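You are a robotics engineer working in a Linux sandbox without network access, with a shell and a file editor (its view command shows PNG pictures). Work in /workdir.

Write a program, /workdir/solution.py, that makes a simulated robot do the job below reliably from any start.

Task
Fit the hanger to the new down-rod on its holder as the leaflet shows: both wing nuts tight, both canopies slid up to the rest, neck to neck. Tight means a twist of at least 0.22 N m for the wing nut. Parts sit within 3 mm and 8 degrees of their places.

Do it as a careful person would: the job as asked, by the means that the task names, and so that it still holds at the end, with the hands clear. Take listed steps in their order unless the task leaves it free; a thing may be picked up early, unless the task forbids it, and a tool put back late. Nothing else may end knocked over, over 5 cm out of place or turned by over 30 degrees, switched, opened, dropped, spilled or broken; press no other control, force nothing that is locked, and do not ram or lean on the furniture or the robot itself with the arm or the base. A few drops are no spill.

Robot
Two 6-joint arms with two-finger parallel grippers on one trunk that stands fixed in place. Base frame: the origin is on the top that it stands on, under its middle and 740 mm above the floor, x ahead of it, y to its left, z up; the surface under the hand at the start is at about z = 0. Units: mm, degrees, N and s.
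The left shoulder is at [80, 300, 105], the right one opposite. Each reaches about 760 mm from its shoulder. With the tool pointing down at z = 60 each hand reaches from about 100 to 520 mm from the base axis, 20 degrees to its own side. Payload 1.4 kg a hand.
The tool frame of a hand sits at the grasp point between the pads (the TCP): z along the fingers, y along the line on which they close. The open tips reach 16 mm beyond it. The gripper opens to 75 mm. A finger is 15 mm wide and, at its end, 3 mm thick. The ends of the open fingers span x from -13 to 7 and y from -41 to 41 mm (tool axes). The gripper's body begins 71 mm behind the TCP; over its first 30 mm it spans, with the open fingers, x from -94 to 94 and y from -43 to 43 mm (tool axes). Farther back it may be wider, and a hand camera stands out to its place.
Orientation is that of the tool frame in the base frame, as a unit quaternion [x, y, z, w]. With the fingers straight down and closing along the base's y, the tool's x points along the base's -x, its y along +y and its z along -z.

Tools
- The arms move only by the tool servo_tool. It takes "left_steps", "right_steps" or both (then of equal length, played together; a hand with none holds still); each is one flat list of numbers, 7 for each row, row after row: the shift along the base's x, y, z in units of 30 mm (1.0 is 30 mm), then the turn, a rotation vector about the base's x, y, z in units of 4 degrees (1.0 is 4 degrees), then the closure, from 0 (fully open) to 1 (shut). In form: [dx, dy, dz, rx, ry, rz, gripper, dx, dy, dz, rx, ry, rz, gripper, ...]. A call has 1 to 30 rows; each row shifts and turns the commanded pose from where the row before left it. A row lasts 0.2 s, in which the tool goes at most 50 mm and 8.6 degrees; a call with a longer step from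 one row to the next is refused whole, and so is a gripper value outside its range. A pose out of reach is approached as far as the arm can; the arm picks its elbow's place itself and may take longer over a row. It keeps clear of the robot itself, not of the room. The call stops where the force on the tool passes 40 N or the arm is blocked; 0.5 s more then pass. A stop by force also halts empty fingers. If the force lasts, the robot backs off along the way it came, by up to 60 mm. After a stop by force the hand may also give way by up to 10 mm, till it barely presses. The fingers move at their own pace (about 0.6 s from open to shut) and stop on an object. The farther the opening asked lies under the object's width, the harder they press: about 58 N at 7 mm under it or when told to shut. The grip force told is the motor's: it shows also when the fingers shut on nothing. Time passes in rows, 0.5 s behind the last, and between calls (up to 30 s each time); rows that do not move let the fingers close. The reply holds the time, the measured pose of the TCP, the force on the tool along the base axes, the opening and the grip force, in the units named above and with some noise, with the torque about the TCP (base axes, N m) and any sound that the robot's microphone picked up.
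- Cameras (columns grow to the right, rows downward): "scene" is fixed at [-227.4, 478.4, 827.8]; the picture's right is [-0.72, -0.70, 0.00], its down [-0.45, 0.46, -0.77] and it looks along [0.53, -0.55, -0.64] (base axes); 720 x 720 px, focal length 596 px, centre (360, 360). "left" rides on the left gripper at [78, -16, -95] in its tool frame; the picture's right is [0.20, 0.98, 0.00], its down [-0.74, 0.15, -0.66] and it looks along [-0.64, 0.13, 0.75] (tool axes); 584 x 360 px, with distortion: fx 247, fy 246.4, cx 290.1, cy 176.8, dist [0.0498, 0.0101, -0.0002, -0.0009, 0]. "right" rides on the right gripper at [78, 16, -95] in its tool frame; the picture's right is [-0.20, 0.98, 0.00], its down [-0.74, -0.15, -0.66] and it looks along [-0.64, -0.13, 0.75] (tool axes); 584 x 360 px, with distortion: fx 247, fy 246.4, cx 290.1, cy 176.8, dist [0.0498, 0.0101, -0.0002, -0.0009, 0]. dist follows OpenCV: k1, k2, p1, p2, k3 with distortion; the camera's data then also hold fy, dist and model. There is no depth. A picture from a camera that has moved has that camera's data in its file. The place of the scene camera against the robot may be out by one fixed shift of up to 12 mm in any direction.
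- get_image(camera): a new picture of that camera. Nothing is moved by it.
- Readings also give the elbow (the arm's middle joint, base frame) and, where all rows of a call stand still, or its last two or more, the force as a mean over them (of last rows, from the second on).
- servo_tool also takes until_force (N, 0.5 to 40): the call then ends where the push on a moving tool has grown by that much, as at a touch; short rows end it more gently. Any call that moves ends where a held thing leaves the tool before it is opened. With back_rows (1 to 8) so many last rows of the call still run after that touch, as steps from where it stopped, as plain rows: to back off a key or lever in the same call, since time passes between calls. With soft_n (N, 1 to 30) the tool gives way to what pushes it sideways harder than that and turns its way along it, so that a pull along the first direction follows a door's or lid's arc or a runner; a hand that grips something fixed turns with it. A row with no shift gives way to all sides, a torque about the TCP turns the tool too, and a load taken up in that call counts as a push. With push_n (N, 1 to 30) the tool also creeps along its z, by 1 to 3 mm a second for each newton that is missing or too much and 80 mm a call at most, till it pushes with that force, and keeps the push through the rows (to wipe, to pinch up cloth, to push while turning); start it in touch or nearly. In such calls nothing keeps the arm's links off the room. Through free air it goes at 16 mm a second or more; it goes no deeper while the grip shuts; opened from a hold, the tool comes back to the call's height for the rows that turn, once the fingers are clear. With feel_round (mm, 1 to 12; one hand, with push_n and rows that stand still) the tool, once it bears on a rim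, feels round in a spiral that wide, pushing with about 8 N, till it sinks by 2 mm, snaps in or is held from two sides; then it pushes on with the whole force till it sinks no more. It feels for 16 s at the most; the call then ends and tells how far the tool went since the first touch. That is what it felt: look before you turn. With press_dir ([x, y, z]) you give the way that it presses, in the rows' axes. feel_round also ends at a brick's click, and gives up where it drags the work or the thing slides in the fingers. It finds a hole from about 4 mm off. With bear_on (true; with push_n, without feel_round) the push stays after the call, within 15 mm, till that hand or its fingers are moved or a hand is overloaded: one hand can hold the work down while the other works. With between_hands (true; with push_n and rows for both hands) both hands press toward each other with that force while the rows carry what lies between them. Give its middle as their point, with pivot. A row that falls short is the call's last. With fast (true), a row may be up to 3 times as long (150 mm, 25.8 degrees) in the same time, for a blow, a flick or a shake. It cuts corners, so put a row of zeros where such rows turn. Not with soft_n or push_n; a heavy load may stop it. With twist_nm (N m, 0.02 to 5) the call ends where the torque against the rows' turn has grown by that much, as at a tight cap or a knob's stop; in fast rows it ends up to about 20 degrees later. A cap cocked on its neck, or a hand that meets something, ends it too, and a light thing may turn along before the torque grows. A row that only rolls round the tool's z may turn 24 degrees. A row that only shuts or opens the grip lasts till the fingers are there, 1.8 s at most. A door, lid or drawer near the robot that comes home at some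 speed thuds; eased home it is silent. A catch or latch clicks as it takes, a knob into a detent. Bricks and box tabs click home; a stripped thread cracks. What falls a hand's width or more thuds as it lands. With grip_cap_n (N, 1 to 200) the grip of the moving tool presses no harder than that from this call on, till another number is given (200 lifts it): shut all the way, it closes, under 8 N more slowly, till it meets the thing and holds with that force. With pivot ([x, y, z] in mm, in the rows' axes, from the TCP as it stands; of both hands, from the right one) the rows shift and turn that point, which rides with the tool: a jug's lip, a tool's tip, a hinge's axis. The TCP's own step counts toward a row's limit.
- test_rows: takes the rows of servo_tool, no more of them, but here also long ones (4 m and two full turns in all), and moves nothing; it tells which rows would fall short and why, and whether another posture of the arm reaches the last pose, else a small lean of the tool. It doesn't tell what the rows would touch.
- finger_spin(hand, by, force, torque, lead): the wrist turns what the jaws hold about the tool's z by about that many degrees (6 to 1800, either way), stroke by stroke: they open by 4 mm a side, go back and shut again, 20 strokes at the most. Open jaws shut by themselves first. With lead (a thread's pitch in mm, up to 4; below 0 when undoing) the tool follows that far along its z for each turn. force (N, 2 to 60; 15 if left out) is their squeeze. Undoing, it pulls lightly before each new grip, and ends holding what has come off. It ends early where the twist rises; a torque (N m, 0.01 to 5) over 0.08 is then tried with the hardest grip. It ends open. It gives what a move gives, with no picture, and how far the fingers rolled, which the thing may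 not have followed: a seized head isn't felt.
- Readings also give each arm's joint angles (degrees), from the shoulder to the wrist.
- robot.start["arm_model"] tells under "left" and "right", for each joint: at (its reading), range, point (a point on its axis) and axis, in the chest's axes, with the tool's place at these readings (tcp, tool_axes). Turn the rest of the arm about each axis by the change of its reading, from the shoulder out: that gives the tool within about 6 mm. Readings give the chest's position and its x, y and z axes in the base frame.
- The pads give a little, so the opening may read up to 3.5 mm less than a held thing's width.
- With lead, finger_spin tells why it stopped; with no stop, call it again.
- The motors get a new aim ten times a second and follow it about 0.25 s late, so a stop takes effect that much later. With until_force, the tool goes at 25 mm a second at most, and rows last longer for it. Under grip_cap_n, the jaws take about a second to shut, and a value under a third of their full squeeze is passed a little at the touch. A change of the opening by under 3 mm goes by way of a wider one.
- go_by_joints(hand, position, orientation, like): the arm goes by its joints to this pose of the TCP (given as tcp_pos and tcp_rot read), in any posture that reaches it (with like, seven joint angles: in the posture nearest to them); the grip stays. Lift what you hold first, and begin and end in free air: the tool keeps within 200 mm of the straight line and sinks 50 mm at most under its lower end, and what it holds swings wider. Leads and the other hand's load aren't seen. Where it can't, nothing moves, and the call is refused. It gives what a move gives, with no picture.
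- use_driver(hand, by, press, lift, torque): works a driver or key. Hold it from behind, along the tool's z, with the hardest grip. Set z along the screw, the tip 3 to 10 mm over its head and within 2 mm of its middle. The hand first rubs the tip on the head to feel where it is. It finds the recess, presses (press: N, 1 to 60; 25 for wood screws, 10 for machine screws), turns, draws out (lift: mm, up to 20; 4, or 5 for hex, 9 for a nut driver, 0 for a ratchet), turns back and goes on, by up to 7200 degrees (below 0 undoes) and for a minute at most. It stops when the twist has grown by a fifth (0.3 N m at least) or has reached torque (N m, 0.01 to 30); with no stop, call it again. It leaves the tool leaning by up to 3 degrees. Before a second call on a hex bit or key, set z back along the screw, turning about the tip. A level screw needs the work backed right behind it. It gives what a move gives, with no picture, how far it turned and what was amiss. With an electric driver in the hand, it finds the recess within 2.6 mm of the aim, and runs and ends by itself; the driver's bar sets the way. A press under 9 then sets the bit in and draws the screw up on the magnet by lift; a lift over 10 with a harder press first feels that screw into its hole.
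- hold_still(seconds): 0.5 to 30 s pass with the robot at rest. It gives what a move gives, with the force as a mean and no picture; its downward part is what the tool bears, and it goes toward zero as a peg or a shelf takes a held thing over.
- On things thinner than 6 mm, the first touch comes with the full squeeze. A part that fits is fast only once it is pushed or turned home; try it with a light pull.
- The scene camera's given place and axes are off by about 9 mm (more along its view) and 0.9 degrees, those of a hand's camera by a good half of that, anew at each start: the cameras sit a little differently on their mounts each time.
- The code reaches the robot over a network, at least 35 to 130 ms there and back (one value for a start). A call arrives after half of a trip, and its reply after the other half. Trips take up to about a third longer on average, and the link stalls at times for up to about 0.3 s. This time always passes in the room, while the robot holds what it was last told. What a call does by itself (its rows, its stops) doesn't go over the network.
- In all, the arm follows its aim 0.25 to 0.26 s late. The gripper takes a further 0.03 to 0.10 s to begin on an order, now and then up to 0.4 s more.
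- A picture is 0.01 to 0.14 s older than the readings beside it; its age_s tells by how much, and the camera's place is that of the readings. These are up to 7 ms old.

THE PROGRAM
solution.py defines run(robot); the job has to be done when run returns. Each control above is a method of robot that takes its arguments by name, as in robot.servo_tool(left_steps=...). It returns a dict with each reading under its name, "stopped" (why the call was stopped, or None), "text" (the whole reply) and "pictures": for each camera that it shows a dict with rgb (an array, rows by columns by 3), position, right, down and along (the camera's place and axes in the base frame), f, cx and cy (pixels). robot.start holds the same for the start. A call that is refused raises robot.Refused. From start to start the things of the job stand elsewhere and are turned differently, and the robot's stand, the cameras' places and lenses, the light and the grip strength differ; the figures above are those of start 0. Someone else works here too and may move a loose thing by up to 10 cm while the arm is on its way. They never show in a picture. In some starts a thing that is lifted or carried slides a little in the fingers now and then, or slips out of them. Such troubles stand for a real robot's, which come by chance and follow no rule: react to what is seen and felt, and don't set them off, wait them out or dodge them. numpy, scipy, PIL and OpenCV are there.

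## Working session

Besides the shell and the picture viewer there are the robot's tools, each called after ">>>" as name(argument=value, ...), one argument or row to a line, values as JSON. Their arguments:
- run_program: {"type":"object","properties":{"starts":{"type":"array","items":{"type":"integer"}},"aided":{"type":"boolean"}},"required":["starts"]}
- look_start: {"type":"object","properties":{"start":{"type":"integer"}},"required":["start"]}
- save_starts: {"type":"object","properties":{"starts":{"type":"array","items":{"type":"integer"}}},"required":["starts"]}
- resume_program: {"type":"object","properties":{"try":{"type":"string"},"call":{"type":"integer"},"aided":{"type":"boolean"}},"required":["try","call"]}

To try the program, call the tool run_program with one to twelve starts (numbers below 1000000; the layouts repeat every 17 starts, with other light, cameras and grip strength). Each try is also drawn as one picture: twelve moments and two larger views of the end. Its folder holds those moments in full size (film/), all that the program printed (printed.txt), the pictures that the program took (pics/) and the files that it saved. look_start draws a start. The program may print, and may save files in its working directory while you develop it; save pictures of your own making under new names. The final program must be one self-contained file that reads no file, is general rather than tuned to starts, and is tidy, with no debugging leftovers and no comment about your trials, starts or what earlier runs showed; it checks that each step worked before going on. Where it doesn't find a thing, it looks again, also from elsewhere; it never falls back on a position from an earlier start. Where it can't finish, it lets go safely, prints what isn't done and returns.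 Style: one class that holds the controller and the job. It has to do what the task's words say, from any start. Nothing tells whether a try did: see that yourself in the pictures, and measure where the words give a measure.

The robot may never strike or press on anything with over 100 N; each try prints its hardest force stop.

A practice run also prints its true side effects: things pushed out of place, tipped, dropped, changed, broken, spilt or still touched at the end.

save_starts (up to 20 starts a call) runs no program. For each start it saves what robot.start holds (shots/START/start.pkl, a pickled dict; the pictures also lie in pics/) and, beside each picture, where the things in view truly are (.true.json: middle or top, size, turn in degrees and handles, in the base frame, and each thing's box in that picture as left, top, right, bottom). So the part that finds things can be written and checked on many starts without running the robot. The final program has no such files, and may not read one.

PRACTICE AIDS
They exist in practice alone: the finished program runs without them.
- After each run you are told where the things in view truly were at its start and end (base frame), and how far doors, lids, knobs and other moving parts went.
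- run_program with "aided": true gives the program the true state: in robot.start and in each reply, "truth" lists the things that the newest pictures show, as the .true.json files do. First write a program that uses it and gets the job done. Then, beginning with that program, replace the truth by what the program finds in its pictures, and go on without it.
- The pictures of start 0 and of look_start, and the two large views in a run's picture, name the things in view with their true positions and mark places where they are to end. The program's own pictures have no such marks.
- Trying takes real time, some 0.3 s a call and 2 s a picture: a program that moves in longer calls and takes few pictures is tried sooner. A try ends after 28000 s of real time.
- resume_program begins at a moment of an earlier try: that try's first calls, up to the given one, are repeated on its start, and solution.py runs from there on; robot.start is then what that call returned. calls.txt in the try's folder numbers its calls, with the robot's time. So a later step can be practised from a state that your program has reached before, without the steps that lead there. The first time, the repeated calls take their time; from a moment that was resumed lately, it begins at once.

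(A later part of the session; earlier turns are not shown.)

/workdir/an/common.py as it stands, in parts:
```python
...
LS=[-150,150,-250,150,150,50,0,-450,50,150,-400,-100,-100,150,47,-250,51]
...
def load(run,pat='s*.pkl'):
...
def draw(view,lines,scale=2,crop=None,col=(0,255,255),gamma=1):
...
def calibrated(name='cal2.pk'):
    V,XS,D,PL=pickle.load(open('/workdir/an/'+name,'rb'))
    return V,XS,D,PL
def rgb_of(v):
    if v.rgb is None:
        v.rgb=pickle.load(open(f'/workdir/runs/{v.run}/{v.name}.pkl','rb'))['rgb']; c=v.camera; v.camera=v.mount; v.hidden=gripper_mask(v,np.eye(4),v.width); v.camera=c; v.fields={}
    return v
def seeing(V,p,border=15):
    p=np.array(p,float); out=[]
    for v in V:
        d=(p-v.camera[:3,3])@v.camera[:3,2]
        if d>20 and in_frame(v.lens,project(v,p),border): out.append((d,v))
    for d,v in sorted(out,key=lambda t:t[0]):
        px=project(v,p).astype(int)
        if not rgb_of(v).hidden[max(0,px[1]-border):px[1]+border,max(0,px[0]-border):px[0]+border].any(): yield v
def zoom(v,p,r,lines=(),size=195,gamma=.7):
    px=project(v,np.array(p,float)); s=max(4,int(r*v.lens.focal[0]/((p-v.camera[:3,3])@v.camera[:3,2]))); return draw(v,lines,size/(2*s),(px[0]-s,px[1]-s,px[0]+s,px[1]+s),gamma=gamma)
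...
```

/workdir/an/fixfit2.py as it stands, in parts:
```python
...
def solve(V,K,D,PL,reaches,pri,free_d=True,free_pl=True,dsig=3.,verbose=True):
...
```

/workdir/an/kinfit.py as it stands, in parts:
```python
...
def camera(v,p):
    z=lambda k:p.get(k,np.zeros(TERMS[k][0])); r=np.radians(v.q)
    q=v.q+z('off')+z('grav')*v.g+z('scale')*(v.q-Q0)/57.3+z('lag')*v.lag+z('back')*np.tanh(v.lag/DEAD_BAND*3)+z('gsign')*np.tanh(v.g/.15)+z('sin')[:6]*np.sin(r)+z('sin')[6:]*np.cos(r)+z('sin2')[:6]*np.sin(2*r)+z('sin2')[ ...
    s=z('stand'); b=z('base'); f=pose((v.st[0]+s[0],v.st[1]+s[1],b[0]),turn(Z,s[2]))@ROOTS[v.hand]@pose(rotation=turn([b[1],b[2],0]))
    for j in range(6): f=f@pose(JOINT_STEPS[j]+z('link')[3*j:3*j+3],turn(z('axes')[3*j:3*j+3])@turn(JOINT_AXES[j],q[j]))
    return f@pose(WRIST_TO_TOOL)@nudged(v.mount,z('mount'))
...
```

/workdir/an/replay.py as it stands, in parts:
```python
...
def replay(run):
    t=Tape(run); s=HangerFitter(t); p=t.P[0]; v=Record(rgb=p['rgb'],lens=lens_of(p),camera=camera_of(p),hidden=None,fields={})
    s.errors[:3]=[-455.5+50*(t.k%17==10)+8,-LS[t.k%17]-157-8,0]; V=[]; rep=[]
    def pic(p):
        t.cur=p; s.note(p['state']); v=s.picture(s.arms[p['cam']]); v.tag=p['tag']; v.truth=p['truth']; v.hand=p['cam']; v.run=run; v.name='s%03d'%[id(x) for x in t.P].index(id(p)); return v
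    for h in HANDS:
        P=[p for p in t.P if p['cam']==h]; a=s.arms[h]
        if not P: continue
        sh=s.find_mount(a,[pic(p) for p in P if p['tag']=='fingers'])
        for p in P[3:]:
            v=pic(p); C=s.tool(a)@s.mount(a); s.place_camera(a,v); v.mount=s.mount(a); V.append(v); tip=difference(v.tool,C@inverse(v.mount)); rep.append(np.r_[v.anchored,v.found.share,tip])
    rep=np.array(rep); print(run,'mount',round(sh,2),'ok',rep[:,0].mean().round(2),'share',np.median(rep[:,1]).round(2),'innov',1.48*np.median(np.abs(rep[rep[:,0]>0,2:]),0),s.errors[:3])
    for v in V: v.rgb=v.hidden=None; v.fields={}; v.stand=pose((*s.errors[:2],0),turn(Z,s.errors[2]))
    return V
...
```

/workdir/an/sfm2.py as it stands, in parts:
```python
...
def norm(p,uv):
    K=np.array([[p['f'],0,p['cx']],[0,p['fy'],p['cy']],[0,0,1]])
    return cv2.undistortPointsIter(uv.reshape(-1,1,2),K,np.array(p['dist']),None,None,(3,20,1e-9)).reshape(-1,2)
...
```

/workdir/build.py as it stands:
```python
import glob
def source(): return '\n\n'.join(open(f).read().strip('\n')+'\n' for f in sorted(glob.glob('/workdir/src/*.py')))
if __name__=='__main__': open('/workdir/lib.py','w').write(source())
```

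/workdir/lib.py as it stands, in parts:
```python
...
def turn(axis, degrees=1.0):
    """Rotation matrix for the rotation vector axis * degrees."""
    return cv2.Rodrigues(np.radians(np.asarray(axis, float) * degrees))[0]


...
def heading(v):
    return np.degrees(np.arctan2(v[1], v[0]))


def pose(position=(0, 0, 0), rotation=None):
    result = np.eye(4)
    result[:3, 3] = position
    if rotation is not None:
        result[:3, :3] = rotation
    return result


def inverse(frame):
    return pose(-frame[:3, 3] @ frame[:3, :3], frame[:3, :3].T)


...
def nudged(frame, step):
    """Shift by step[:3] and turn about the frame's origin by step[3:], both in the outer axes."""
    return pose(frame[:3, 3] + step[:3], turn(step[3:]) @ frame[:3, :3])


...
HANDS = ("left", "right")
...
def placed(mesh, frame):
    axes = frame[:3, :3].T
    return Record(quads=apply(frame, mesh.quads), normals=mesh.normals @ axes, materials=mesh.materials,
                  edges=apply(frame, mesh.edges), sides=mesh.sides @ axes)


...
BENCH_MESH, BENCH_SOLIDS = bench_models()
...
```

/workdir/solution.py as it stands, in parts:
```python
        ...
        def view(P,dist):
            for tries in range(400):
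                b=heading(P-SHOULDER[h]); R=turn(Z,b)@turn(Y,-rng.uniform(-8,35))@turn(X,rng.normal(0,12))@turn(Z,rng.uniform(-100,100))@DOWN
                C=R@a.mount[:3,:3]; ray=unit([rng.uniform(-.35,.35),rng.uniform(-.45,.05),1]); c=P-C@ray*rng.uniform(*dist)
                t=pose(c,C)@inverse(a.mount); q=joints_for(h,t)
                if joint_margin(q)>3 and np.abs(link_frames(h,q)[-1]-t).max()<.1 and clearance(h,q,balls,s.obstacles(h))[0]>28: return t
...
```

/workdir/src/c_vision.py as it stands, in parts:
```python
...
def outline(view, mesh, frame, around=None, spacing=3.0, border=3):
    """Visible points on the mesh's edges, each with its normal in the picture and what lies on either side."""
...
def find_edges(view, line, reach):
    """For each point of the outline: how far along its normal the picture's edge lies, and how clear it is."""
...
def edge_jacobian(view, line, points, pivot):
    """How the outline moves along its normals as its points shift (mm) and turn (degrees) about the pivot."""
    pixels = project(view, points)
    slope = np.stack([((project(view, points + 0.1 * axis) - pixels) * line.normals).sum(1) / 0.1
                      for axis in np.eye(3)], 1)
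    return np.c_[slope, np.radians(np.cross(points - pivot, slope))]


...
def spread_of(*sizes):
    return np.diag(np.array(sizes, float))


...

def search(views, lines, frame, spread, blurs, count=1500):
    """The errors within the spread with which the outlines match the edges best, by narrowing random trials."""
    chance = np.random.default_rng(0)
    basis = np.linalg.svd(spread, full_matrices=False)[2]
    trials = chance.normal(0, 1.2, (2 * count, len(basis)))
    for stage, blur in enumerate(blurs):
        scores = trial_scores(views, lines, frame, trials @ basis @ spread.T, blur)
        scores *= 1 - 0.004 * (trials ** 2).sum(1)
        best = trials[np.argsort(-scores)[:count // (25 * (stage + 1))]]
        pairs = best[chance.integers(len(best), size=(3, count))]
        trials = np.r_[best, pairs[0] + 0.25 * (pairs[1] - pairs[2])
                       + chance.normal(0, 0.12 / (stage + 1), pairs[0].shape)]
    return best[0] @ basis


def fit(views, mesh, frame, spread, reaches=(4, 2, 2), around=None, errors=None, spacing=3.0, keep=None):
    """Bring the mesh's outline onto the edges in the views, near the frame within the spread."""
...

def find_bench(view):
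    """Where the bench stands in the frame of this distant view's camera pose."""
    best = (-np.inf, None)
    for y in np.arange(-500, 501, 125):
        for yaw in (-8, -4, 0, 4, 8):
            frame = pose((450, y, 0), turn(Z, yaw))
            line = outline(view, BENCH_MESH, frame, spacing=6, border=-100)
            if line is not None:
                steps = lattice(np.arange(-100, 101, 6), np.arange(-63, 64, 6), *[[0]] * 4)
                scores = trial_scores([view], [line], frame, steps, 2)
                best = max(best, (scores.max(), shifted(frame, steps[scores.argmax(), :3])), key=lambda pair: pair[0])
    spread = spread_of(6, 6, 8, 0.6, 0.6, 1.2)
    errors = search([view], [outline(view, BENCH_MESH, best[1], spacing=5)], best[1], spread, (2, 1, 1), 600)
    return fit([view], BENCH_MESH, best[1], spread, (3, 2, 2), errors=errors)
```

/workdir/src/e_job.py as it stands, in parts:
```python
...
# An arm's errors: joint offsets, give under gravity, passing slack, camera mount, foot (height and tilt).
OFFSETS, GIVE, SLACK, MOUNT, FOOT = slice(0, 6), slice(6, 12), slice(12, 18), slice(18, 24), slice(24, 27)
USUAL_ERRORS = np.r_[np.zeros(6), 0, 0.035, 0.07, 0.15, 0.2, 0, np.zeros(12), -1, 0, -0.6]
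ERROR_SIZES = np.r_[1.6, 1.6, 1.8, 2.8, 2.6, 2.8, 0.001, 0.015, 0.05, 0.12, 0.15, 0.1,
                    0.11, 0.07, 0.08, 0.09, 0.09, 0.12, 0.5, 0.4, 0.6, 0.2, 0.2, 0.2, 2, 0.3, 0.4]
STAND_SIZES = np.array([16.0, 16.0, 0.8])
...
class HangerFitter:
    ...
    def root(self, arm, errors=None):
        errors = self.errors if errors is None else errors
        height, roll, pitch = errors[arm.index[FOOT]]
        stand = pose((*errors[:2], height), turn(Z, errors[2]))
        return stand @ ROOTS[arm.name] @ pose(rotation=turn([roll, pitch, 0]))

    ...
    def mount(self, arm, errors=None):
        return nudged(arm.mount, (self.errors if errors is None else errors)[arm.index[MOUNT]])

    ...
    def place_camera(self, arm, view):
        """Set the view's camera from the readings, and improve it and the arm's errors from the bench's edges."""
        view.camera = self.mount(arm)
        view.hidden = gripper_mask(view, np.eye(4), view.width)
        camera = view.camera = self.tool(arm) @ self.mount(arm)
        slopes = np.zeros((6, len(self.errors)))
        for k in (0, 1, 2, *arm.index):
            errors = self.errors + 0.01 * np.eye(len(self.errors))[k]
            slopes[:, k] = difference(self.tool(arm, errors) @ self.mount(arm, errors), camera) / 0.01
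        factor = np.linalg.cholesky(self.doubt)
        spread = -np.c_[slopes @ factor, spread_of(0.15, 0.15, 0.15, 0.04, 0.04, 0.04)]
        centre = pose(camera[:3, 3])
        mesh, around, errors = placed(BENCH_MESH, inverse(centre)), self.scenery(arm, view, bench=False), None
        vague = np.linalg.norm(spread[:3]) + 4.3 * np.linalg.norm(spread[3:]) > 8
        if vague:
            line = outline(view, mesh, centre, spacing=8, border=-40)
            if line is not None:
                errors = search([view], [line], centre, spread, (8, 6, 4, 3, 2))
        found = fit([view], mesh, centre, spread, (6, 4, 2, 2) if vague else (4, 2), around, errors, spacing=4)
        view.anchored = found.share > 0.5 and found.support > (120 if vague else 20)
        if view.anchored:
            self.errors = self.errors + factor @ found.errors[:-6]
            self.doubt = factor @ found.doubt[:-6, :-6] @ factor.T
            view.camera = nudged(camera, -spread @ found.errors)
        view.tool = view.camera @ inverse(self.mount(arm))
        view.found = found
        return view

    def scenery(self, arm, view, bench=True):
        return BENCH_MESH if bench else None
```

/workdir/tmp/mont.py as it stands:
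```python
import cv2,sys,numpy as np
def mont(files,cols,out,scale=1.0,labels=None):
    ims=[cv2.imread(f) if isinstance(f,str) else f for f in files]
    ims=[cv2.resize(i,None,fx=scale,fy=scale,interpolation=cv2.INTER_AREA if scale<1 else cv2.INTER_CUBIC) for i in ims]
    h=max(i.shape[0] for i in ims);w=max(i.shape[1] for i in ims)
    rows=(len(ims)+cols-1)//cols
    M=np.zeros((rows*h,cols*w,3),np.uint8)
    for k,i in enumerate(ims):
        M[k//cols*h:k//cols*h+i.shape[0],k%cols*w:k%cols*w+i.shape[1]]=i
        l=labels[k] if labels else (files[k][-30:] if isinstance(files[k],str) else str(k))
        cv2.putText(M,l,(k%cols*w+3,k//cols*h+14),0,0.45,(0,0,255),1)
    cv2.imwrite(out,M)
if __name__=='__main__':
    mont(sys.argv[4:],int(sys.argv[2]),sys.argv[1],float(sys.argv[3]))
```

```bash
cd /workdir/an && cat > z.py <<'E'
from common import *
for k in range(17):
    T=json.load(open(f'/workdir/shots/{k}/pics/000_scene.true.json'))['things']
    print(k,[(t['name'],t['centre'],t.get('yaw')) for t in T if 'leaflet' in t['name'] or 'plug' in t['name']])
print(json.load(open(f'/workdir/shots/0/pics/000_scene.true.json')))
E
python z.py
```

```text
0 [('yellow plug', [399.0, 342.0, 7.0], -90.0), ('yellow plug', [399.0, 458.0, 7.0], -90.0), ('hanger leaflet', [606.0, -150.0, 214.0], -90.0), ('black plug', [399.0, 517.0, 7.0], -90.0)]
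1 [('yellow plug', [399.0, 642.0, 7.0], -90.0), ('black plug', [399.0, 817.0, 7.0], -90.0)]
2 [('yellow plug', [399.0, 242.0, 7.0], -90.0), ('yellow plug', [399.0, 358.0, 7.0], -90.0)]
3 [('yellow plug', [399.0, 642.0, 7.0], -90.0), ('black plug', [399.0, 817.0, 7.0], -90.0)]
4 [('yellow plug', [399.0, 642.0, 7.0], -90.0), ('yellow plug', [399.0, 758.0, 7.0], -90.0)]
5 [('yellow plug', [399.0, 542.0, 7.0], -90.0), ('hanger leaflet', [606.0, 50.0, 214.0], -90.0)]
6 [('yellow plug', [399.0, 492.0, 7.0], -90.0), ('yellow plug', [399.0, 608.0, 7.0], -90.0), ('hanger leaflet', [606.0, 0.0, 214.0], -90.0)]
7 [('black plug', [399.0, 217.0, 7.0], -90.0), ('yellow plug', [399.0, 158.0, 7.0], -90.0), ('hanger leaflet', [606.0, -450.0, 214.0], -90.0)]
8 [('yellow plug', [399.0, 542.0, 7.0], -90.0), ('hanger leaflet', [606.0, 50.0, 214.0], -90.0)]
9 [('yellow plug', [399.0, 642.0, 7.0], -90.0), ('yellow plug', [399.0, 758.0, 7.0], -90.0)]
10 [('black plug', [349.0, 267.0, 7.0], -90.0), ('yellow plug', [349.0, 208.0, 7.0], -90.0), ('hanger leaflet', [556.0, -400.0, 214.0], -90.0)]
11 [('yellow plug', [399.0, 392.0, 7.0], -90.0), ('yellow plug', [399.0, 508.0, 7.0], -90.0)]
12 [('yellow plug', [399.0, 392.0, 7.0], -90.0), ('yellow plug', [399.0, 508.0, 7.0], -90.0), ('hanger leaflet', [606.0, -100.0, 214.0], -90.0)]
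13 [('yellow plug', [399.0, 642.0, 7.0], -90.0), ('yellow plug', [399.0, 758.0, 7.0], -90.0), ('black plug', [399.0, 817.0, 7.0], -90.0)]
14 [('yellow plug', [399.0, 542.0, 7.0], -90.0), ('hanger leaflet', [606.0, 47.0, 214.0], -90.0)]
15 [('yellow plug', [399.0, 242.0, 7.0], -90.0), ('yellow plug', [399.0, 358.0, 7.0], -90.0)]
16 [('yellow plug', [399.0, 542.0, 7.0], -90.0), ('hanger leaflet', [608.0, 51.0, 214.0], -91.0)]
{'time_s': 0.0, 'things': [{'name': 'hanger bolt', 'centre': [467.0, 48.0, 21.0], 'size': [13.0, 15.0, 42.0], 'yaw': 70.0, 'tilt': 0, 'foot_top_z': [0.0, 42.0], 'box': [244, 403, 252, 422]}, {'name': 'hanger strap', 'centre': [315.0, 15.0, 14.0], 'size': [94.0, 26.0, 3.0], 'yaw': -77.0, 'tilt': 0, 'foot_top_z': [12.0, 15.0], 'box': [293, 430, 336, 470]}, {'name': 'new down-rod', 'centre': [251.0, -219.0, 9.0], 'size': [300.0, 19.0, 19.0], 'yaw': 81.0, 'tilt': 0, 'foot_top_z': [0.0, 19.0], 'box': [362, 371, 484, 442]}, {'name': 'brass bush', 'centre': [555.0, 98.0, 9.0], 'size': [13.0, 13.0, 19.0], 'yaw': 55.0, 'tilt': 0, 'foot_top_z': [0.0, 19.0]}, {'name': 'rubber reel', 'centre': [579.0, 330.0, 9.0], 'size': [40.0, 40.0, 18.0], 'yaw': -83.0, 'tilt': 0, 'foot_top_z': [0.0, 18.0], 'box': [63, 455, 87, 478]}, {'name': 'hanger strap', 'centre': [355.0, -228.0, 2.0], 'size': [94.0, 26.0, 3.0], 'yaw': -81.0, 'tilt': 0, 'foot_top_z': [0.0, 3.0], 'box': [372, 365, 407, 395]}, {'name': 'wide washer', 'centre': [428.0, 187.0, 9.0], 'size': [24.0, 24.0, 2.0], 'yaw': -98.0, 'tilt': 0, 'foot_top_z': [8.0, 10.0]}, {'name': 'wide washer', 'centre': [331.0, 155.0, 9.0], 'size': [24.0, 24.0, 2.0], 'yaw': -66.0, 'tilt': 0, 'foot_top_z': [8.0, 10.0], 'box': [241, 484, 254, 496]}, {'name': 'new canopy', 'centre': [438.0, -401.0, 26.0], 'size': [52.0, 80.0, 80.0], 'yaw':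 11.0, 'tilt': 90, 'foot_top_z': [0.0, 52.0], 'box': [397, 299, 433, 331]}, {'name': 'wing nut', 'centre': [209.0, 141.0, 9.0], 'size': [39.0, 15.0, 18.0], 'yaw': -107.0, 'tilt': 0, 'foot_top_z': [0.0, 18.0], 'box': [290, 521, 313, 537]}, {'name': 'wing nut', 'centre': [384.0, -72.0, 9.0], 'size': [39.0, 15.0, 18.0], 'yaw': 161.0, 'tilt': 0, 'foot_top_z': [0.0, 18.0], 'box': [320, 398, 329, 413]}, {'name': 'yellow plug', 'centre': [399.0, 342.0, 7.0], 'size': [14.0, 13.0, 53.0], 'yaw': -90.0, 'tilt': 90, 'foot_top_z': [0.0, 13.0], 'box': [114, 524, 134, 546]}, {'name': 'yellow test lead', 'centre': [287.0, 400.0, 3.0], 'corners': [[375.0, 458.0, 7.0], [234.0, 435.0, 2.0], [231.0, 369.0, 2.0], [375.0, 342.0, 7.0]], 'top_z': 7.0, 'box': [56, 544, 172, 658]}, {'name': 'yellow plug', 'centre': [399.0, 458.0, 7.0], 'size': [14.0, 13.0, 53.0], 'yaw': -90.0, 'tilt': 90, 'foot_top_z': [0.0, 13.0], 'box': [40, 571, 59, 597]}, {'name': 'hanger leaflet', 'centre': [606.0, -150.0, 214.0], 'size': [420.0, 165.0, 279.0], 'yaw': -90.0, 'tilt': 0, 'foot_top_z': [74.0, 353.0], 'box': [155, 155, 372, 379]}, {'name': 'black plug', 'centre': [399.0, 517.0, 7.0], 'size': [14.0, 13.0, 53.0], 'yaw': -90.0, 'tilt': 90, 'foot_top_z': [0.0, 13.0], 'box': [0, 598, 17, 626]}]}
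```

View /workdir/start0/pics/000_scene.png

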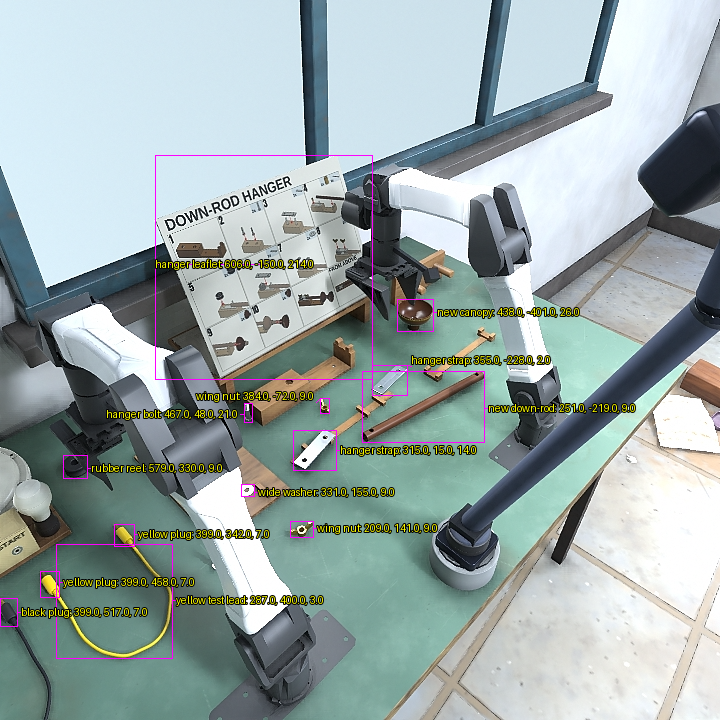

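```bash
cd /workdir/an && cat > z.py <<'E'
from common import *
V=calibrated('cal3.pk')[0]
for k in (17,18,19,23,24,31):
    W=[v for v in V if v.run==f'008_start{k}']
    T={}
    for v in W:
        for t in v.truth or []:
            if 'size' in t and ('leaflet' in t['name'] or 'plug' in t['name'] or 'rod' in t['name']): T[(t['name'],tuple(t['centre']))]=t['yaw']
    print(k,W[0].stand[:3,3],heading(W[0].stand[:3,0]),{h:sum(v.hand==h for v in W) for h in HANDS},T)
s=pickle.load(open('/workdir/shots/0/start.pkl','rb')); print(s['arm_model']['left'])
E
python z.py
```

```text
17 [-456.05  -17.06    0.  ] 1.6250086719811152 {'left': 39, 'right': 47} {('new down-rod', (251.0, -219.0, 9.0)): 81.0, ('yellow plug', (399.0, 342.0, 7.0)): -90.0, ('yellow plug', (399.0, 458.0, 7.0)): -90.0, ('hanger leaflet', (606.0, -150.0, 214.0)): -90.0, ('black plug', (399.0, 517.0, 7.0)): -90.0}
18 [-440.32 -310.89    0.  ] 0.06493511844749976 {'left': 45, 'right': 0} {('new down-rod', (407.0, -78.0, 9.0)): 75.0, ('yellow plug', (399.0, 642.0, 7.0)): -90.0, ('black plug', (399.0, 817.0, 7.0)): -90.0, ('yellow plug', (399.0, 758.0, 7.0)): -90.0, ('hanger leaflet', (606.0, 150.0, 214.0)): -90.0}
19 [-454.92   84.78    0.  ] -0.16097861203685976 {'left': 35, 'right': 55} {('new down-rod', (354.0, -549.0, 9.0)): -87.0, ('yellow plug', (399.0, 242.0, 7.0)): -90.0, ('yellow plug', (399.0, 358.0, 7.0)): -90.0, ('hanger leaflet', (606.0, -250.0, 214.0)): -90.0, ('black plug', (399.0, 417.0, 7.0)): -90.0}
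23 [-452.1  -165.33    0.  ] 0.0647408755740929 {'left': 46, 'right': 39} {('new down-rod', (354.0, -338.0, 9.0)): 105.0, ('yellow plug', (399.0, 492.0, 7.0)): -90.0, ('yellow plug', (399.0, 608.0, 7.0)): -90.0, ('hanger leaflet', (606.0, 0.0, 214.0)): -90.0, ('black plug', (399.0, 667.0, 7.0)): -90.0}
24 [-459.63  285.98    0.  ] 2.068740309198122 {'left': 14, 'right': 38} {('new down-rod', (181.0, -676.0, 9.0)): 61.0, ('black plug', (399.0, 217.0, 7.0)): -90.0, ('yellow plug', (399.0, 158.0, 7.0)): -90.0, ('hanger leaflet', (606.0, -450.0, 214.0)): -90.0, ('yellow plug', (399.0, 42.0, 7.0)): -90.0}
31 [-464.34 -211.67    0.  ] 0.31916519532103527 {'left': 47, 'right': 0} {('new down-rod', (142.0, -35.0, 9.0)): -94.0, ('yellow plug', (399.0, 542.0, 7.0)): -90.0, ('hanger leaflet', (606.0, 47.0, 214.0)): -90.0, ('yellow plug', (399.0, 658.0, 7.0)): -90.0}
{'at': [0.27, 24.74, 0.0, 73.19, 81.6, 89.48, 0.77], 'range': [[-148.0, 173.0], [-88.0, 118.0], [0.0, 0.0], [2.0, 175.0], [-88.0, 88.0], [2.0, 178.0], [-118.0, 118.0]], 'point': [[60.0, 300.0, -40.9], [80.0, 299.9, 0.0], [80.0, 299.9, 0.0], [190.5, 299.4, 239.8], [441.4, 298.2, 265.4], [481.5, 298.0, 191.8], [442.3, 297.9, 156.1]], 'axis': [[0.0, 0.0, -1.0], [0.0047, 1.0, 0.0], [0.0, 0.0, 0.0], [0.0047, 1.0, 0.0], [0.0047, 1.0, 0.0], [1.0, -0.0047, 0.0082], [-0.0082, 0.0091, 0.9999]], 'slides': [False, False, False, False, False, False, False], 'tcp': [399.4, 296.3, 24.8], 'tool_axes': [[-0.9999, -0.0087, -0.0081], [-0.0086, 0.9999, -0.0092], [0.0082, -0.0091, -0.9999]]}
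```

```bash
cd /workdir && python - <<'E'
import re
p='src/e_job.py'; s=open(p).read()
s=s.replace("slice(18, 24), slice(24, 27)","slice(18, 24), slice(24, 29)")
s=s.replace("np.zeros(12), -1, 0, -0.6]","np.zeros(14), -1, 0, -0.6]")
s=s.replace("0.2, 0.2, 0.2, 2, 0.3, 0.4]","0.2, 0.2, 0.2, 4, 4, 2, 0.3, 0.4]")
s=s.replace("""        height, roll, pitch = errors[arm.index[FOOT]]
        stand = pose((*errors[:2], height), turn(Z, errors[2]))
        return stand @ ROOTS[arm.name] @ pose(rotation=turn([roll, pitch, 0]))""","""        foot = errors[arm.index[FOOT]]
        stand = pose((*errors[:2], 0), turn(Z, errors[2]))
        return stand @ ROOTS[arm.name] @ pose(foot[:3], turn([*foot[3:], 0]))""")
open(p,'w').write(s)
E
cd an && sed -i "s/^    for v in V: v.rgb=v.hidden=None/    for h in HANDS: print('   ',h,s.root(s.arms[h])[:3,3]-ROOTS[h][:3,3]+[455.5,LS[t.k%17]+157,0],s.errors[s.arms[h].index][:12],s.errors[s.arms[h].index][18:],np.mean([v.anchored for v in V if v.hand==h] or [0]))\n&/" replay.py && time python replay.py
```

```text
008_start17 mount 0.7 ok 0.7 share 0.68 innov [0.88 0.67 0.89 0.14 0.18 0.17] [-455.74  -14.9     0.91]
    left [-9.56 -8.57  1.3 ] [-0.79  0.72 -0.29 -1.43 -0.02 -0.4   0.    0.03  0.11  0.01  0.22  0.01] [ 0.15 -0.28 -0.98 -0.06  0.22  0.15 -4.56 -1.51  1.3   0.4  -1.39] 0.9487179487179487
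    right [ 9.06 -6.92 -7.54] [-1.24 -0.48 -1.35  4.07 -0.78 -0.73  0.    0.03  0.11  0.13  0.34  0.01] [ 0.16  0.1   0.2   0.04  0.13 -0.06  4.53 -0.08 -7.54 -0.34 -0.57] 0.48936170212765956
008_start18 mount 0.57 ok 0.91 share 0.66 innov [0.57 0.68 0.58 0.11 0.11 0.15] [-440.67 -311.19    0.06]
    left [14.84 -3.82 -5.24] [ 0.71 -0.52 -0.07  4.58  2.41 -0.76  0.    0.04  0.05  0.25  0.22 -0.01] [ 0.95 -0.69 -1.03 -0.01 -0.06  0.32  0.34  0.31 -5.24 -0.07 -0.27] 0.9111111111111111
    right [15.16 -4.12 -1.  ] [0.   0.   0.   0.   0.   0.   0.   0.04 0.07 0.15 0.2  0.  ] [ 0.   0.   0.   0.   0.   0.   0.   0.  -1.   0.  -0.6] 0.0
008_start19 mount 0.74 ok 0.99 share 0.74 innov [0.72 0.76 0.58 0.08 0.09 0.16] [-454.13   86.05    0.02]
    left [ 2.13 -4.21 -1.69] [ 0.98  0.3  -0.54  1.71  2.92 -2.26  0.    0.04  0.09  0.16  0.14  0.02] [ 0.42 -0.65 -1.19 -0.01  0.15  0.32  0.88  2.71 -1.69  0.51 -0.89] 1.0
    right [-0.32 -9.82 -1.21] [ 0.28  0.75 -0.32  0.64  0.32  2.44  0.    0.02  0.07  0.12  0.18  0.02] [-0.17  0.37 -0.49 -0.09 -0.09 -0.18 -1.81 -2.89 -1.21  0.08 -1.13] 0.9818181818181818
008_start23 mount 0.74 ok 0.99 share 0.77 innov [0.53 0.69 0.5  0.09 0.1  0.14] [-452.16 -165.39    0.07]
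    left [ 3.05 -8.19 -0.97] [-0.33  0.22 -0.17  1.4  -0.89 -0.44  0.    0.03  0.05  0.25  0.17  0.  ] [-0.27  0.01 -0.78  0.    0.16  0.01  0.08  0.12 -0.97 -0.   -0.69] 1.0
    right [ 3.74 -8.31 -0.08] [ 0.23  0.74 -0.59  2.12  0.7   1.97  0.    0.03  0.07  0.18  0.21 -0.  ] [ 0.31  0.49 -0.15  0.06  0.18 -0.25  0.03  0.   -0.08  0.05 -0.84] 0.9743589743589743
008_start24 mount 0.59 ok 0.94 share 0.68 innov [0.67 0.63 0.56 0.09 0.11 0.14] [-459.41  286.07    1.22]
    left [-14.91  -7.1    2.8 ] [-1.3  -0.41 -0.02 -2.85 -0.54 -2.45  0.    0.04  0.07  0.04  0.25  0.  ] [ 1.15 -0.65 -0.27 -0.02  0.13  0.28 -4.61 -1.29  2.8   0.03 -0.28] 0.9285714285714286
    right [ 6.61 -4.5  -1.6 ] [-1.15 -0.03 -0.48  2.38  0.87 -0.46  0.    0.02  0.1   0.14  0.15  0.  ] [-0.08 -0.13 -0.36  0.16 -0.04  0.07  4.15  0.99 -1.6   0.04 -0.3 ] 0.9473684210526315
008_start31 mount 0.47 ok 0.98 share 0.73 innov [0.45 0.61 0.36 0.06 0.07 0.16] [-463.5  -211.59    0.3 ]
    left [-10.51  -7.34  -0.93] [ 0.01  0.09 -0.18 -1.56  1.14 -1.63  0.    0.03  0.04  0.16  0.2   0.  ] [ 1.25 -0.41 -0.88 -0.04  0.03  0.16 -0.96 -0.06 -0.93  0.16 -0.78] 0.9787234042553191
    right [-6.46 -7.27 -1.  ] [0.   0.   0.   0.   0.   0.   0.   0.04 0.07 0.15 0.2  0.  ] [ 0.   0.   0.   0.   0.   0.   0.   0.  -1.   0.  -0.6] 0.0
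real	1m0.532s
user	0m56.045s
sys	0m4.147s
```

```bash
cd /workdir/an && cat > z.py <<'E'
from common import *
V=calibrated('cal3.pk')[0]
W=[v for v in V if v.run=='008_start17' and v.hand=='right']
print([(v.name,v.tag[:6],int(v.anchored),round(v.found.share,2),int(v.found.total)) for v in W])
bad=[v for v in W if not v.anchored]
ims=[]
for v in bad[::5][:4]:
    rgb_of(v); ims.append(draw(v,[outline(v,BENCH_MESH,np.eye(4))],1.3,gamma=.7))
cv2.imwrite('/workdir/tmp/a.png',np.vstack([np.hstack(ims[:2]),np.hstack(ims[2:4])]))
E
python z.py
```

```text
[('s046', 'finger', 1, np.float64(0.61), 404), ('s047', 'new ca', 0, np.float64(0.41), 311), ('s048', 'hanger', 0, np.float64(0.49), 423), ('s049', 'fix', 0, np.float64(0.29), 630), ('s050', 'fix', 0, np.float64(0.25), 485), ('s051', 'fix', 1, np.float64(0.59), 485), ('s052', 'fix', 1, np.float64(0.56), 593), ('s053', 'wing n', 0, np.float64(0.46), 645), ('s054', 'fix', 0, np.float64(0.32), 520), ('s055', 'fix', 0, np.float64(0.34), 533), ('s056', 'fix', 1, np.float64(0.5), 357), ('s057', 'fix', 0, np.float64(0.49), 484), ('s058', 'fix', 0, np.float64(0.29), 533), ('s059', 'fix', 0, np.float64(0.27), 420), ('s060', 'wing n', 0, np.float64(0.29), 451), ('s061', 'wide w', 0, np.float64(0.19), 475), ('s062', 'fix', 0, np.float64(0.46), 439), ('s063', 'hanger', 0, np.float64(0.22), 520), ('s064', 'fix', 0, np.float64(0.34), 633), ('s065', 'hanger', 0, np.float64(0.34), 638), ('s066', 'wing n', 0, np.float64(0.22), 201), ('s067', 'hanger', 0, np.float64(0.34), 517), ('s068', 'hanger', 0, np.float64(0.22), 485), ('s069', 'fix', 1, np.float64(0.52), 354), ('s070', 'fix', 0, np.float64(0.31), 501), ('s071', 'fix', 1, np.float64(0.76), 525), ('s072', 'hanger', 1, np.float64(0.77), 306), ('s073', 'new do', 1, np.float64(0.7), 267), ('s074',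 'new do', 1, np.float64(0.74), 288), ('s075', 'fix', 1, np.float64(0.76), 670), ('s076', 'fix', 1, np.float64(0.83), 342), ('s077', 'fix', 1, np.float64(0.73), 372), ('s078', 'fix', 1, np.float64(0.78), 349), ('s079', 'fix', 1, np.float64(0.62), 182), ('s080', 'fix', 1, np.float64(0.53), 282), ('s081', 'new ca', 0, np.float64(0.33), 138), ('s082', 'fix', 0, np.float64(0.13), 285), ('s083', 'fix', 0, np.float64(0.32), 281), ('s084', 'fix', 1, np.float64(0.65), 256), ('s085', 'fix', 1, np.float64(0.85), 312), ('s086', 'wing n', 1, np.float64(0.78), 674), ('s087', 'fix', 1, np.float64(0.75), 597), ('s088', 'fix', 1, np.float64(0.74), 465), ('s089', 'fix', 1, np.float64(0.8), 538), ('s090', 'wide w', 1, np.float64(0.78), 263), ('s091', 'fix', 0, np.float64(0.24), 415), ('s092', 'fix', 1, np.float64(0.71), 207)]
```

View /workdir/tmp/a.png

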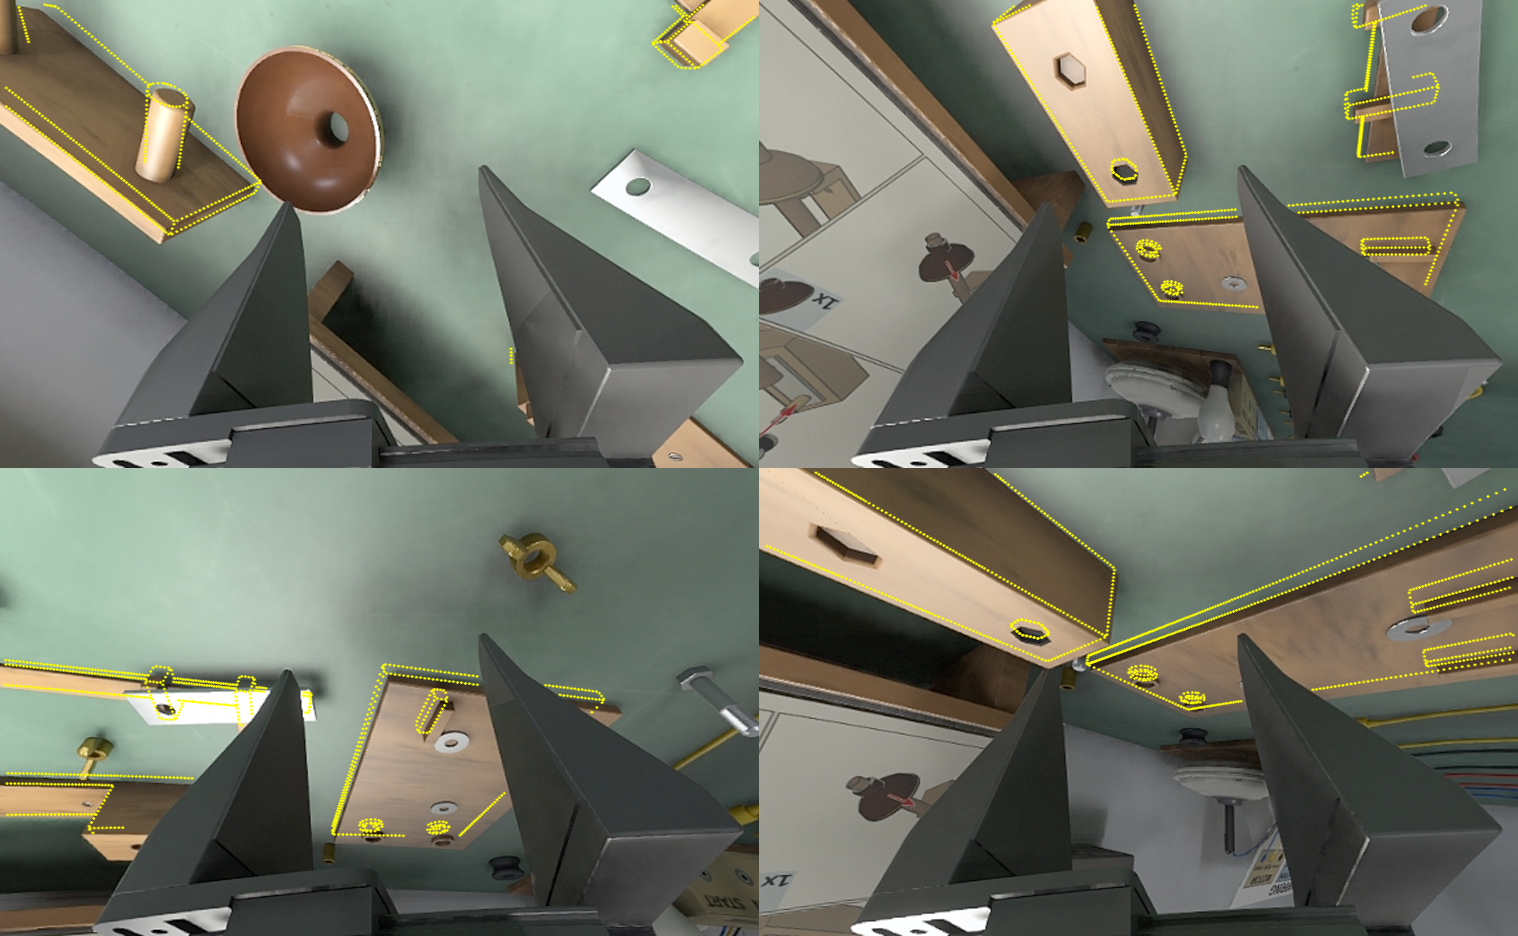

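```bash
cd /workdir && python - <<'E'
p='src/c_vision.py'; s=open(p).read()
s=s.replace('''def search(views, lines, frame, spread, blurs, count=1500):
    """The errors within the spread with which the outlines match the edges best, by narrowing random trials."""
    chance = np.random.default_rng(0)''','''def search(views, lines, frame, spread, blurs, count=1500, seed=0):
    """The errors within the spread with which the outlines match the edges best, by narrowing random trials."""
    chance = np.random.default_rng(seed)''')
open(p,'w').write(s)
p='src/e_job.py'; s=open(p).read()
a=s.index("        factor = np.linalg.cholesky(self.doubt)"); b=s.index("    def scenery")
s=s[:a]+'''        centre = pose(camera[:3, 3])
        mesh, around = placed(BENCH_MESH, inverse(centre)), self.scenery(arm, view, bench=False)
        doubts = np.zeros(len(self.errors))
        doubts[arm.index] = 0.3 * ERROR_SIZES
        best = None
        for doubt in (self.doubt, self.doubt + np.diag(doubts ** 2)):
            factor = np.linalg.cholesky(doubt)
            spread = -np.c_[slopes @ factor, spread_of(0.15, 0.15, 0.15, 0.04, 0.04, 0.04)]
            vague = np.linalg.norm(spread[:3]) + 4.3 * np.linalg.norm(spread[3:]) > 8
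            found = (fit_widely(view, mesh, centre, spread, around) if vague
                     else fit([view], mesh, centre, spread, (4, 2), around, spacing=4))
            needed = max(0.6, best[0].share + 0.1 if best else 0) if vague else 0.45
            if found.share > needed and found.support > (120 if vague else 20):
                best = found, factor, spread
            if vague or found.share > 0.58 or found.total < 200:
                break
        view.anchored, view.found = best is not None, found
        if best:
            found, factor, spread = best
            self.errors = self.errors + factor @ found.errors[:-6]
            self.doubt = factor @ found.doubt[:-6, :-6] @ factor.T
            view.camera, view.found = nudged(camera, -spread @ found.errors), found
        view.tool = view.camera @ inverse(self.mount(arm))
        return view

'''+s[b:]
open(p,'w').write(s)
p='src/c_vision.py'; s=open(p).read()
s=s.replace('''def find_bench(view):''','''def fit_widely(view, mesh, frame, spread, around):
    """The best of several fits from different beginnings, for a pose that is only roughly known."""
    line, fits = outline(view, mesh, frame, spacing=8, border=-40), []
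    for seed in range(4):
        errors = None if line is None else search([view], [line], frame, spread, (8, 6, 4, 3, 2), seed=seed)
        fits.append(fit([view], mesh, frame, spread, (8, 6, 4, 3, 2, 2), around, errors, spacing=4))
        if fits[-1].share > 0.72:
            break
    return max(fits, key=lambda found: found.support * found.share)


def find_bench(view):''')
open(p,'w').write(s)
E
cd an && time python replay.py | cut -c1-150
```

```text
008_start17 mount 0.7 ok 1.0 share 0.76 innov [0.83 0.64 0.77 0.11 0.14 0.17] [-456.51  -16.2     0.91]
    left [-9.02 -8.97  1.14] [-0.85  0.45  0.01 -1.43 -0.1  -0.52  0.    0.03  0.06  0.05  0.16  0.01] [ 0.55 -0.42 -1.35 -0.07  0.12  0.21 -3.23 -0.6
    right [  6.5  -10.05  -3.69] [-1.1   0.72 -0.46  2.85 -1.03 -0.5   0.    0.03  0.08  0.17  0.2  -0.  ] [-0.41 -0.01 -1.06  0.02  0.17 -0.01  2.71 
008_start18 mount 0.57 ok 0.96 share 0.66 innov [0.59 0.65 0.61 0.11 0.1  0.11] [-440.67 -311.03    0.07]
    left [14.89 -3.75 -5.67] [ 0.68 -0.5  -0.13  4.67  2.43 -0.76  0.    0.04  0.05  0.25  0.24 -0.01] [ 0.96 -0.7  -1.03 -0.01 -0.07  0.33  0.45  0.2
    right [15.22 -3.95 -1.  ] [0.   0.   0.   0.   0.   0.   0.   0.04 0.07 0.15 0.2  0.  ] [ 0.   0.   0.   0.   0.   0.   0.   0.  -1.   0.  -0.6] 0
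008_start19 mount 0.74 ok 0.99 share 0.75 innov [0.72 0.75 0.53 0.08 0.09 0.16] [-454.2    85.97   -0.03]
    left [ 2.28 -4.3  -1.44] [ 1.    0.12 -0.4   1.64  2.9  -2.3   0.    0.04  0.08  0.19  0.16  0.01] [ 0.53 -0.65 -1.1  -0.02  0.14  0.32  0.85  2.7
    right [-0.33 -9.81 -1.15] [ 0.32  0.75 -0.31  0.63  0.32  2.44  0.    0.02  0.08  0.12  0.18  0.02] [-0.17  0.37 -0.47 -0.09 -0.09 -0.18 -1.49 -2.
008_start23 mount 0.74 ok 0.98 share 0.77 innov [0.55 0.74 0.52 0.1  0.08 0.14] [-452.33 -165.2     0.02]
    left [ 3.05 -8.2  -0.92] [-0.28  0.22 -0.16  1.39 -0.89 -0.44  0.    0.03  0.05  0.24  0.17  0.  ] [-0.27  0.02 -0.8   0.    0.16  0.   -0.01 -0.0
    right [ 3.13 -8.2   0.19] [ 0.21  0.9  -0.71  2.06  0.71  1.92  0.    0.03  0.08  0.17  0.24 -0.  ] [ 0.41  0.55 -0.16  0.06  0.21 -0.28 -0.14 -0.
008_start24 mount 0.59 ok 0.92 share 0.67 innov [0.61 0.64 0.6  0.08 0.13 0.13] [-459.16  287.12    1.22]
    left [-14.44  -4.89   2.63] [-1.42 -0.03 -0.55 -2.65 -0.46 -2.68  0.    0.04  0.06  0.14  0.26  0.  ] [ 0.89 -0.72 -0.11  0.01  0.14  0.32 -4.41 -
    right [ 6.61 -4.48 -1.6 ] [-1.15 -0.03 -0.49  2.38  0.87 -0.47  0.    0.02  0.1   0.14  0.15  0.  ] [-0.09 -0.13 -0.34  0.16 -0.04  0.07  3.92 -0.
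008_start31 mount 0.47 ok 0.98 share 0.73 innov [0.45 0.62 0.36 0.06 0.07 0.16] [-463.51 -211.6     0.29]
    left [-10.5   -7.34  -0.93] [ 0.02  0.09 -0.19 -1.55  1.15 -1.63  0.    0.03  0.04  0.15  0.2   0.  ] [ 1.27 -0.41 -0.9  -0.05  0.03  0.16 -0.95 -
    right [-6.48 -7.29 -1.  ] [0.   0.   0.   0.   0.   0.   0.   0.04 0.07 0.15 0.2  0.  ] [ 0.   0.   0.   0.   0.   0.   0.   0.  -1.   0.  -0.6] 0
real	3m4.758s
user	2m49.478s
sys	0m13.959s
```

```bash
cd /workdir/an && cat > rigid.py <<'E'
from common import *
V=calibrated('cal3.pk')[0]
def group(p):
    g=np.zeros(len(p),int); g[p[:,1]>80]=1; g[(p[:,0]<-100)&(p[:,1]<80)&(p[:,1]>-250)]=2; g[(p[:,0]<-100)&(p[:,1]<-250)]=3; g[(p[:,0]>-50)&(p[:,1]<-400)]=4; return g
CEN=np.array([[0,-100,0],[-50,160,0],[-135,-84,0],[-160,-410,0],[70,-540,0.]])
def warp(P,G):
    s=P.shape; P=P.reshape(-1,3).copy(); g=group(P)
    for k in range(5): P[g==k]=(P[g==k]-CEN[k])@turn(Z,G[k,2]).T+CEN[k]+[*G[k,:2],0]
    return P.reshape(s)
for k in (17,18,19,23,24,31):
    W=[rgb_of(v) for v in V if v.run==f'008_start{k}' and v.anchored and v.found.total>250][::2]; G=np.zeros((5,3))
    for it,reach in enumerate((4,3,2,2)):
        M=Record(**vars(BENCH_MESH)); M.quads=warp(M.quads,G); M.edges=warp(M.edges,G)
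        H=np.eye(15)*.04; H[:3,:3]+=1e6*np.eye(3); b=np.zeros(15); keep=[]; sh=[]
        for v in W:
            l=outline(v,M,np.eye(4),spacing=4); o,c=find_edges(v,l,reach); Jc=-edge_jacobian(v,l,l.points,v.camera[:3,3]); g=group(l.points); Jg=np.zeros((len(o),15))
            for j in range(5): Jg[g==j,3*j:3*j+3]=edge_jacobian(v,l,l.points,CEN[j])[g==j][:,[0,1,5]]
            w=l.weight*c/(1+(o/(reach*.4))**2)**2; A=(Jc.T*w)@Jc+np.diag([.3]*3+[5]*3); B=(Jc.T*w)@Jg; Ai=np.linalg.inv(A)
            H+=(Jg.T*w)@Jg-B.T@Ai@B; b+=Jg.T@(w*o)-B.T@Ai@(Jc.T@(w*o)); keep.append((Ai,B,Jc.T@(w*o))); sh.append((l.weight*c*(np.abs(o)<.9)).sum()/l.weight.sum())
        d=np.linalg.solve(H,b); G+=d.reshape(5,3)
        for v,(Ai,B,r) in zip(W,keep): v.camera=nudged(v.camera,Ai@(r-B@d))
        if it==0: s0=np.median(sh)
    print(k,len(W),round(s0,2),np.median(sh).round(2),G[1:].ravel())
    for v in W: v.rgb=v.hidden=None; v.fields={}
E
python rigid.py
```

```text
17 36 0.77 0.79 [-0.52  0.7   0.08 -0.64 -0.07  0.02 -0.32 -0.2  -0.04  0.38 -0.2   0.01]
18 18 0.63 0.66 [-0.65 -0.03  0.08 -0.54 -0.19  0.08  0.52 -0.77  0.03  1.19 -0.34 -0.01]
19 38 0.74 0.75 [-0.67  0.46  0.12 -0.56 -0.13  0.02 -0.01  0.11  0.04  1.19 -0.15  0.12]
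23 36 0.76 0.77 [-0.61  0.51 -0.03 -0.57  0.03 -0.03 -0.58 -0.14 -0.1   0.59 -1.08  0.08]
24 22 0.64 0.66 [-0.75  0.29  0.1  -0.54 -0.16  0.05  0.1  -0.37 -0.04  0.86  0.34  0.04]
31 20 0.74 0.76 [-0.85  0.54  0.09 -0.41 -0.15  0.05  0.19 -0.88  0.02  1.15 -0.47 -0.08]
```

```bash
cd /workdir/an && cat >> common.py <<'E'
def truth_list(k):
    T={}
    for f in glob.glob(f'/workdir/shots/{k%17}/pics/*.true.json'):
        for t in json.load(open(f))['things']: T[(t['name'],tuple(t['centre']))]=t
    return [t for t in T.values() if 'size' in t and 'plug' not in t['name'] and 'leaflet' not in t['name']]
def run_truth(V,run):
    T={}
    for v in V:
        if v.run==run:
            for t in v.truth or []:
                if 'size' in t and 'plug' not in t['name'] and 'leaflet' not in t['name']: T[(t['name'],tuple(t['centre']))]=t
    return list(T.values())
def to_bench(k,c): return np.array(c,float)-[455.5-50*(k%17==10),LS[k%17]+164,0]
def grid(ims,cols):
    ims=list(ims); h=max(i.shape[0] for i in ims); w=max(i.shape[1] for i in ims); ims=[cv2.copyMakeBorder(i,0,h-i.shape[0],0,w-i.shape[1],0) for i in ims]; ims+=[ims[0]*0]*(-len(ims)%cols)
    return np.vstack([np.hstack(ims[i:i+cols]) for i in range(0,len(ims),cols)])
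E
cat > z.py <<'E'
from common import *
V=calibrated('cal3.pk')[0]; ims=[]
for name,r in (('wing nut',26),('hanger bolt',28),('rubber reel',28),('brass bush',16),('wide washer',18)):
    row=[]
    for k in (17,19,23,31):
        run=f'008_start{k}'; W=[v for v in V if v.run==run and v.anchored]
        for t in run_truth(V,run):
            if t['name']==name:
                p=to_bench(k,t['centre']); row+=[(float((p-v.camera[:3,3])@v.camera[:3,2]),v,p) for v in islice(seeing(W,p,25),2)]
    row.sort(key=lambda t:t[0]); row=[zoom(v,p,r,size=200) for d,v,p in row[:7]]; ims+=row+[row[0]*0]*(7-len(row))
cv2.imwrite('/workdir/tmp/a.png',grid(ims,7))
E
python z.py
```

```text
(no output)
```

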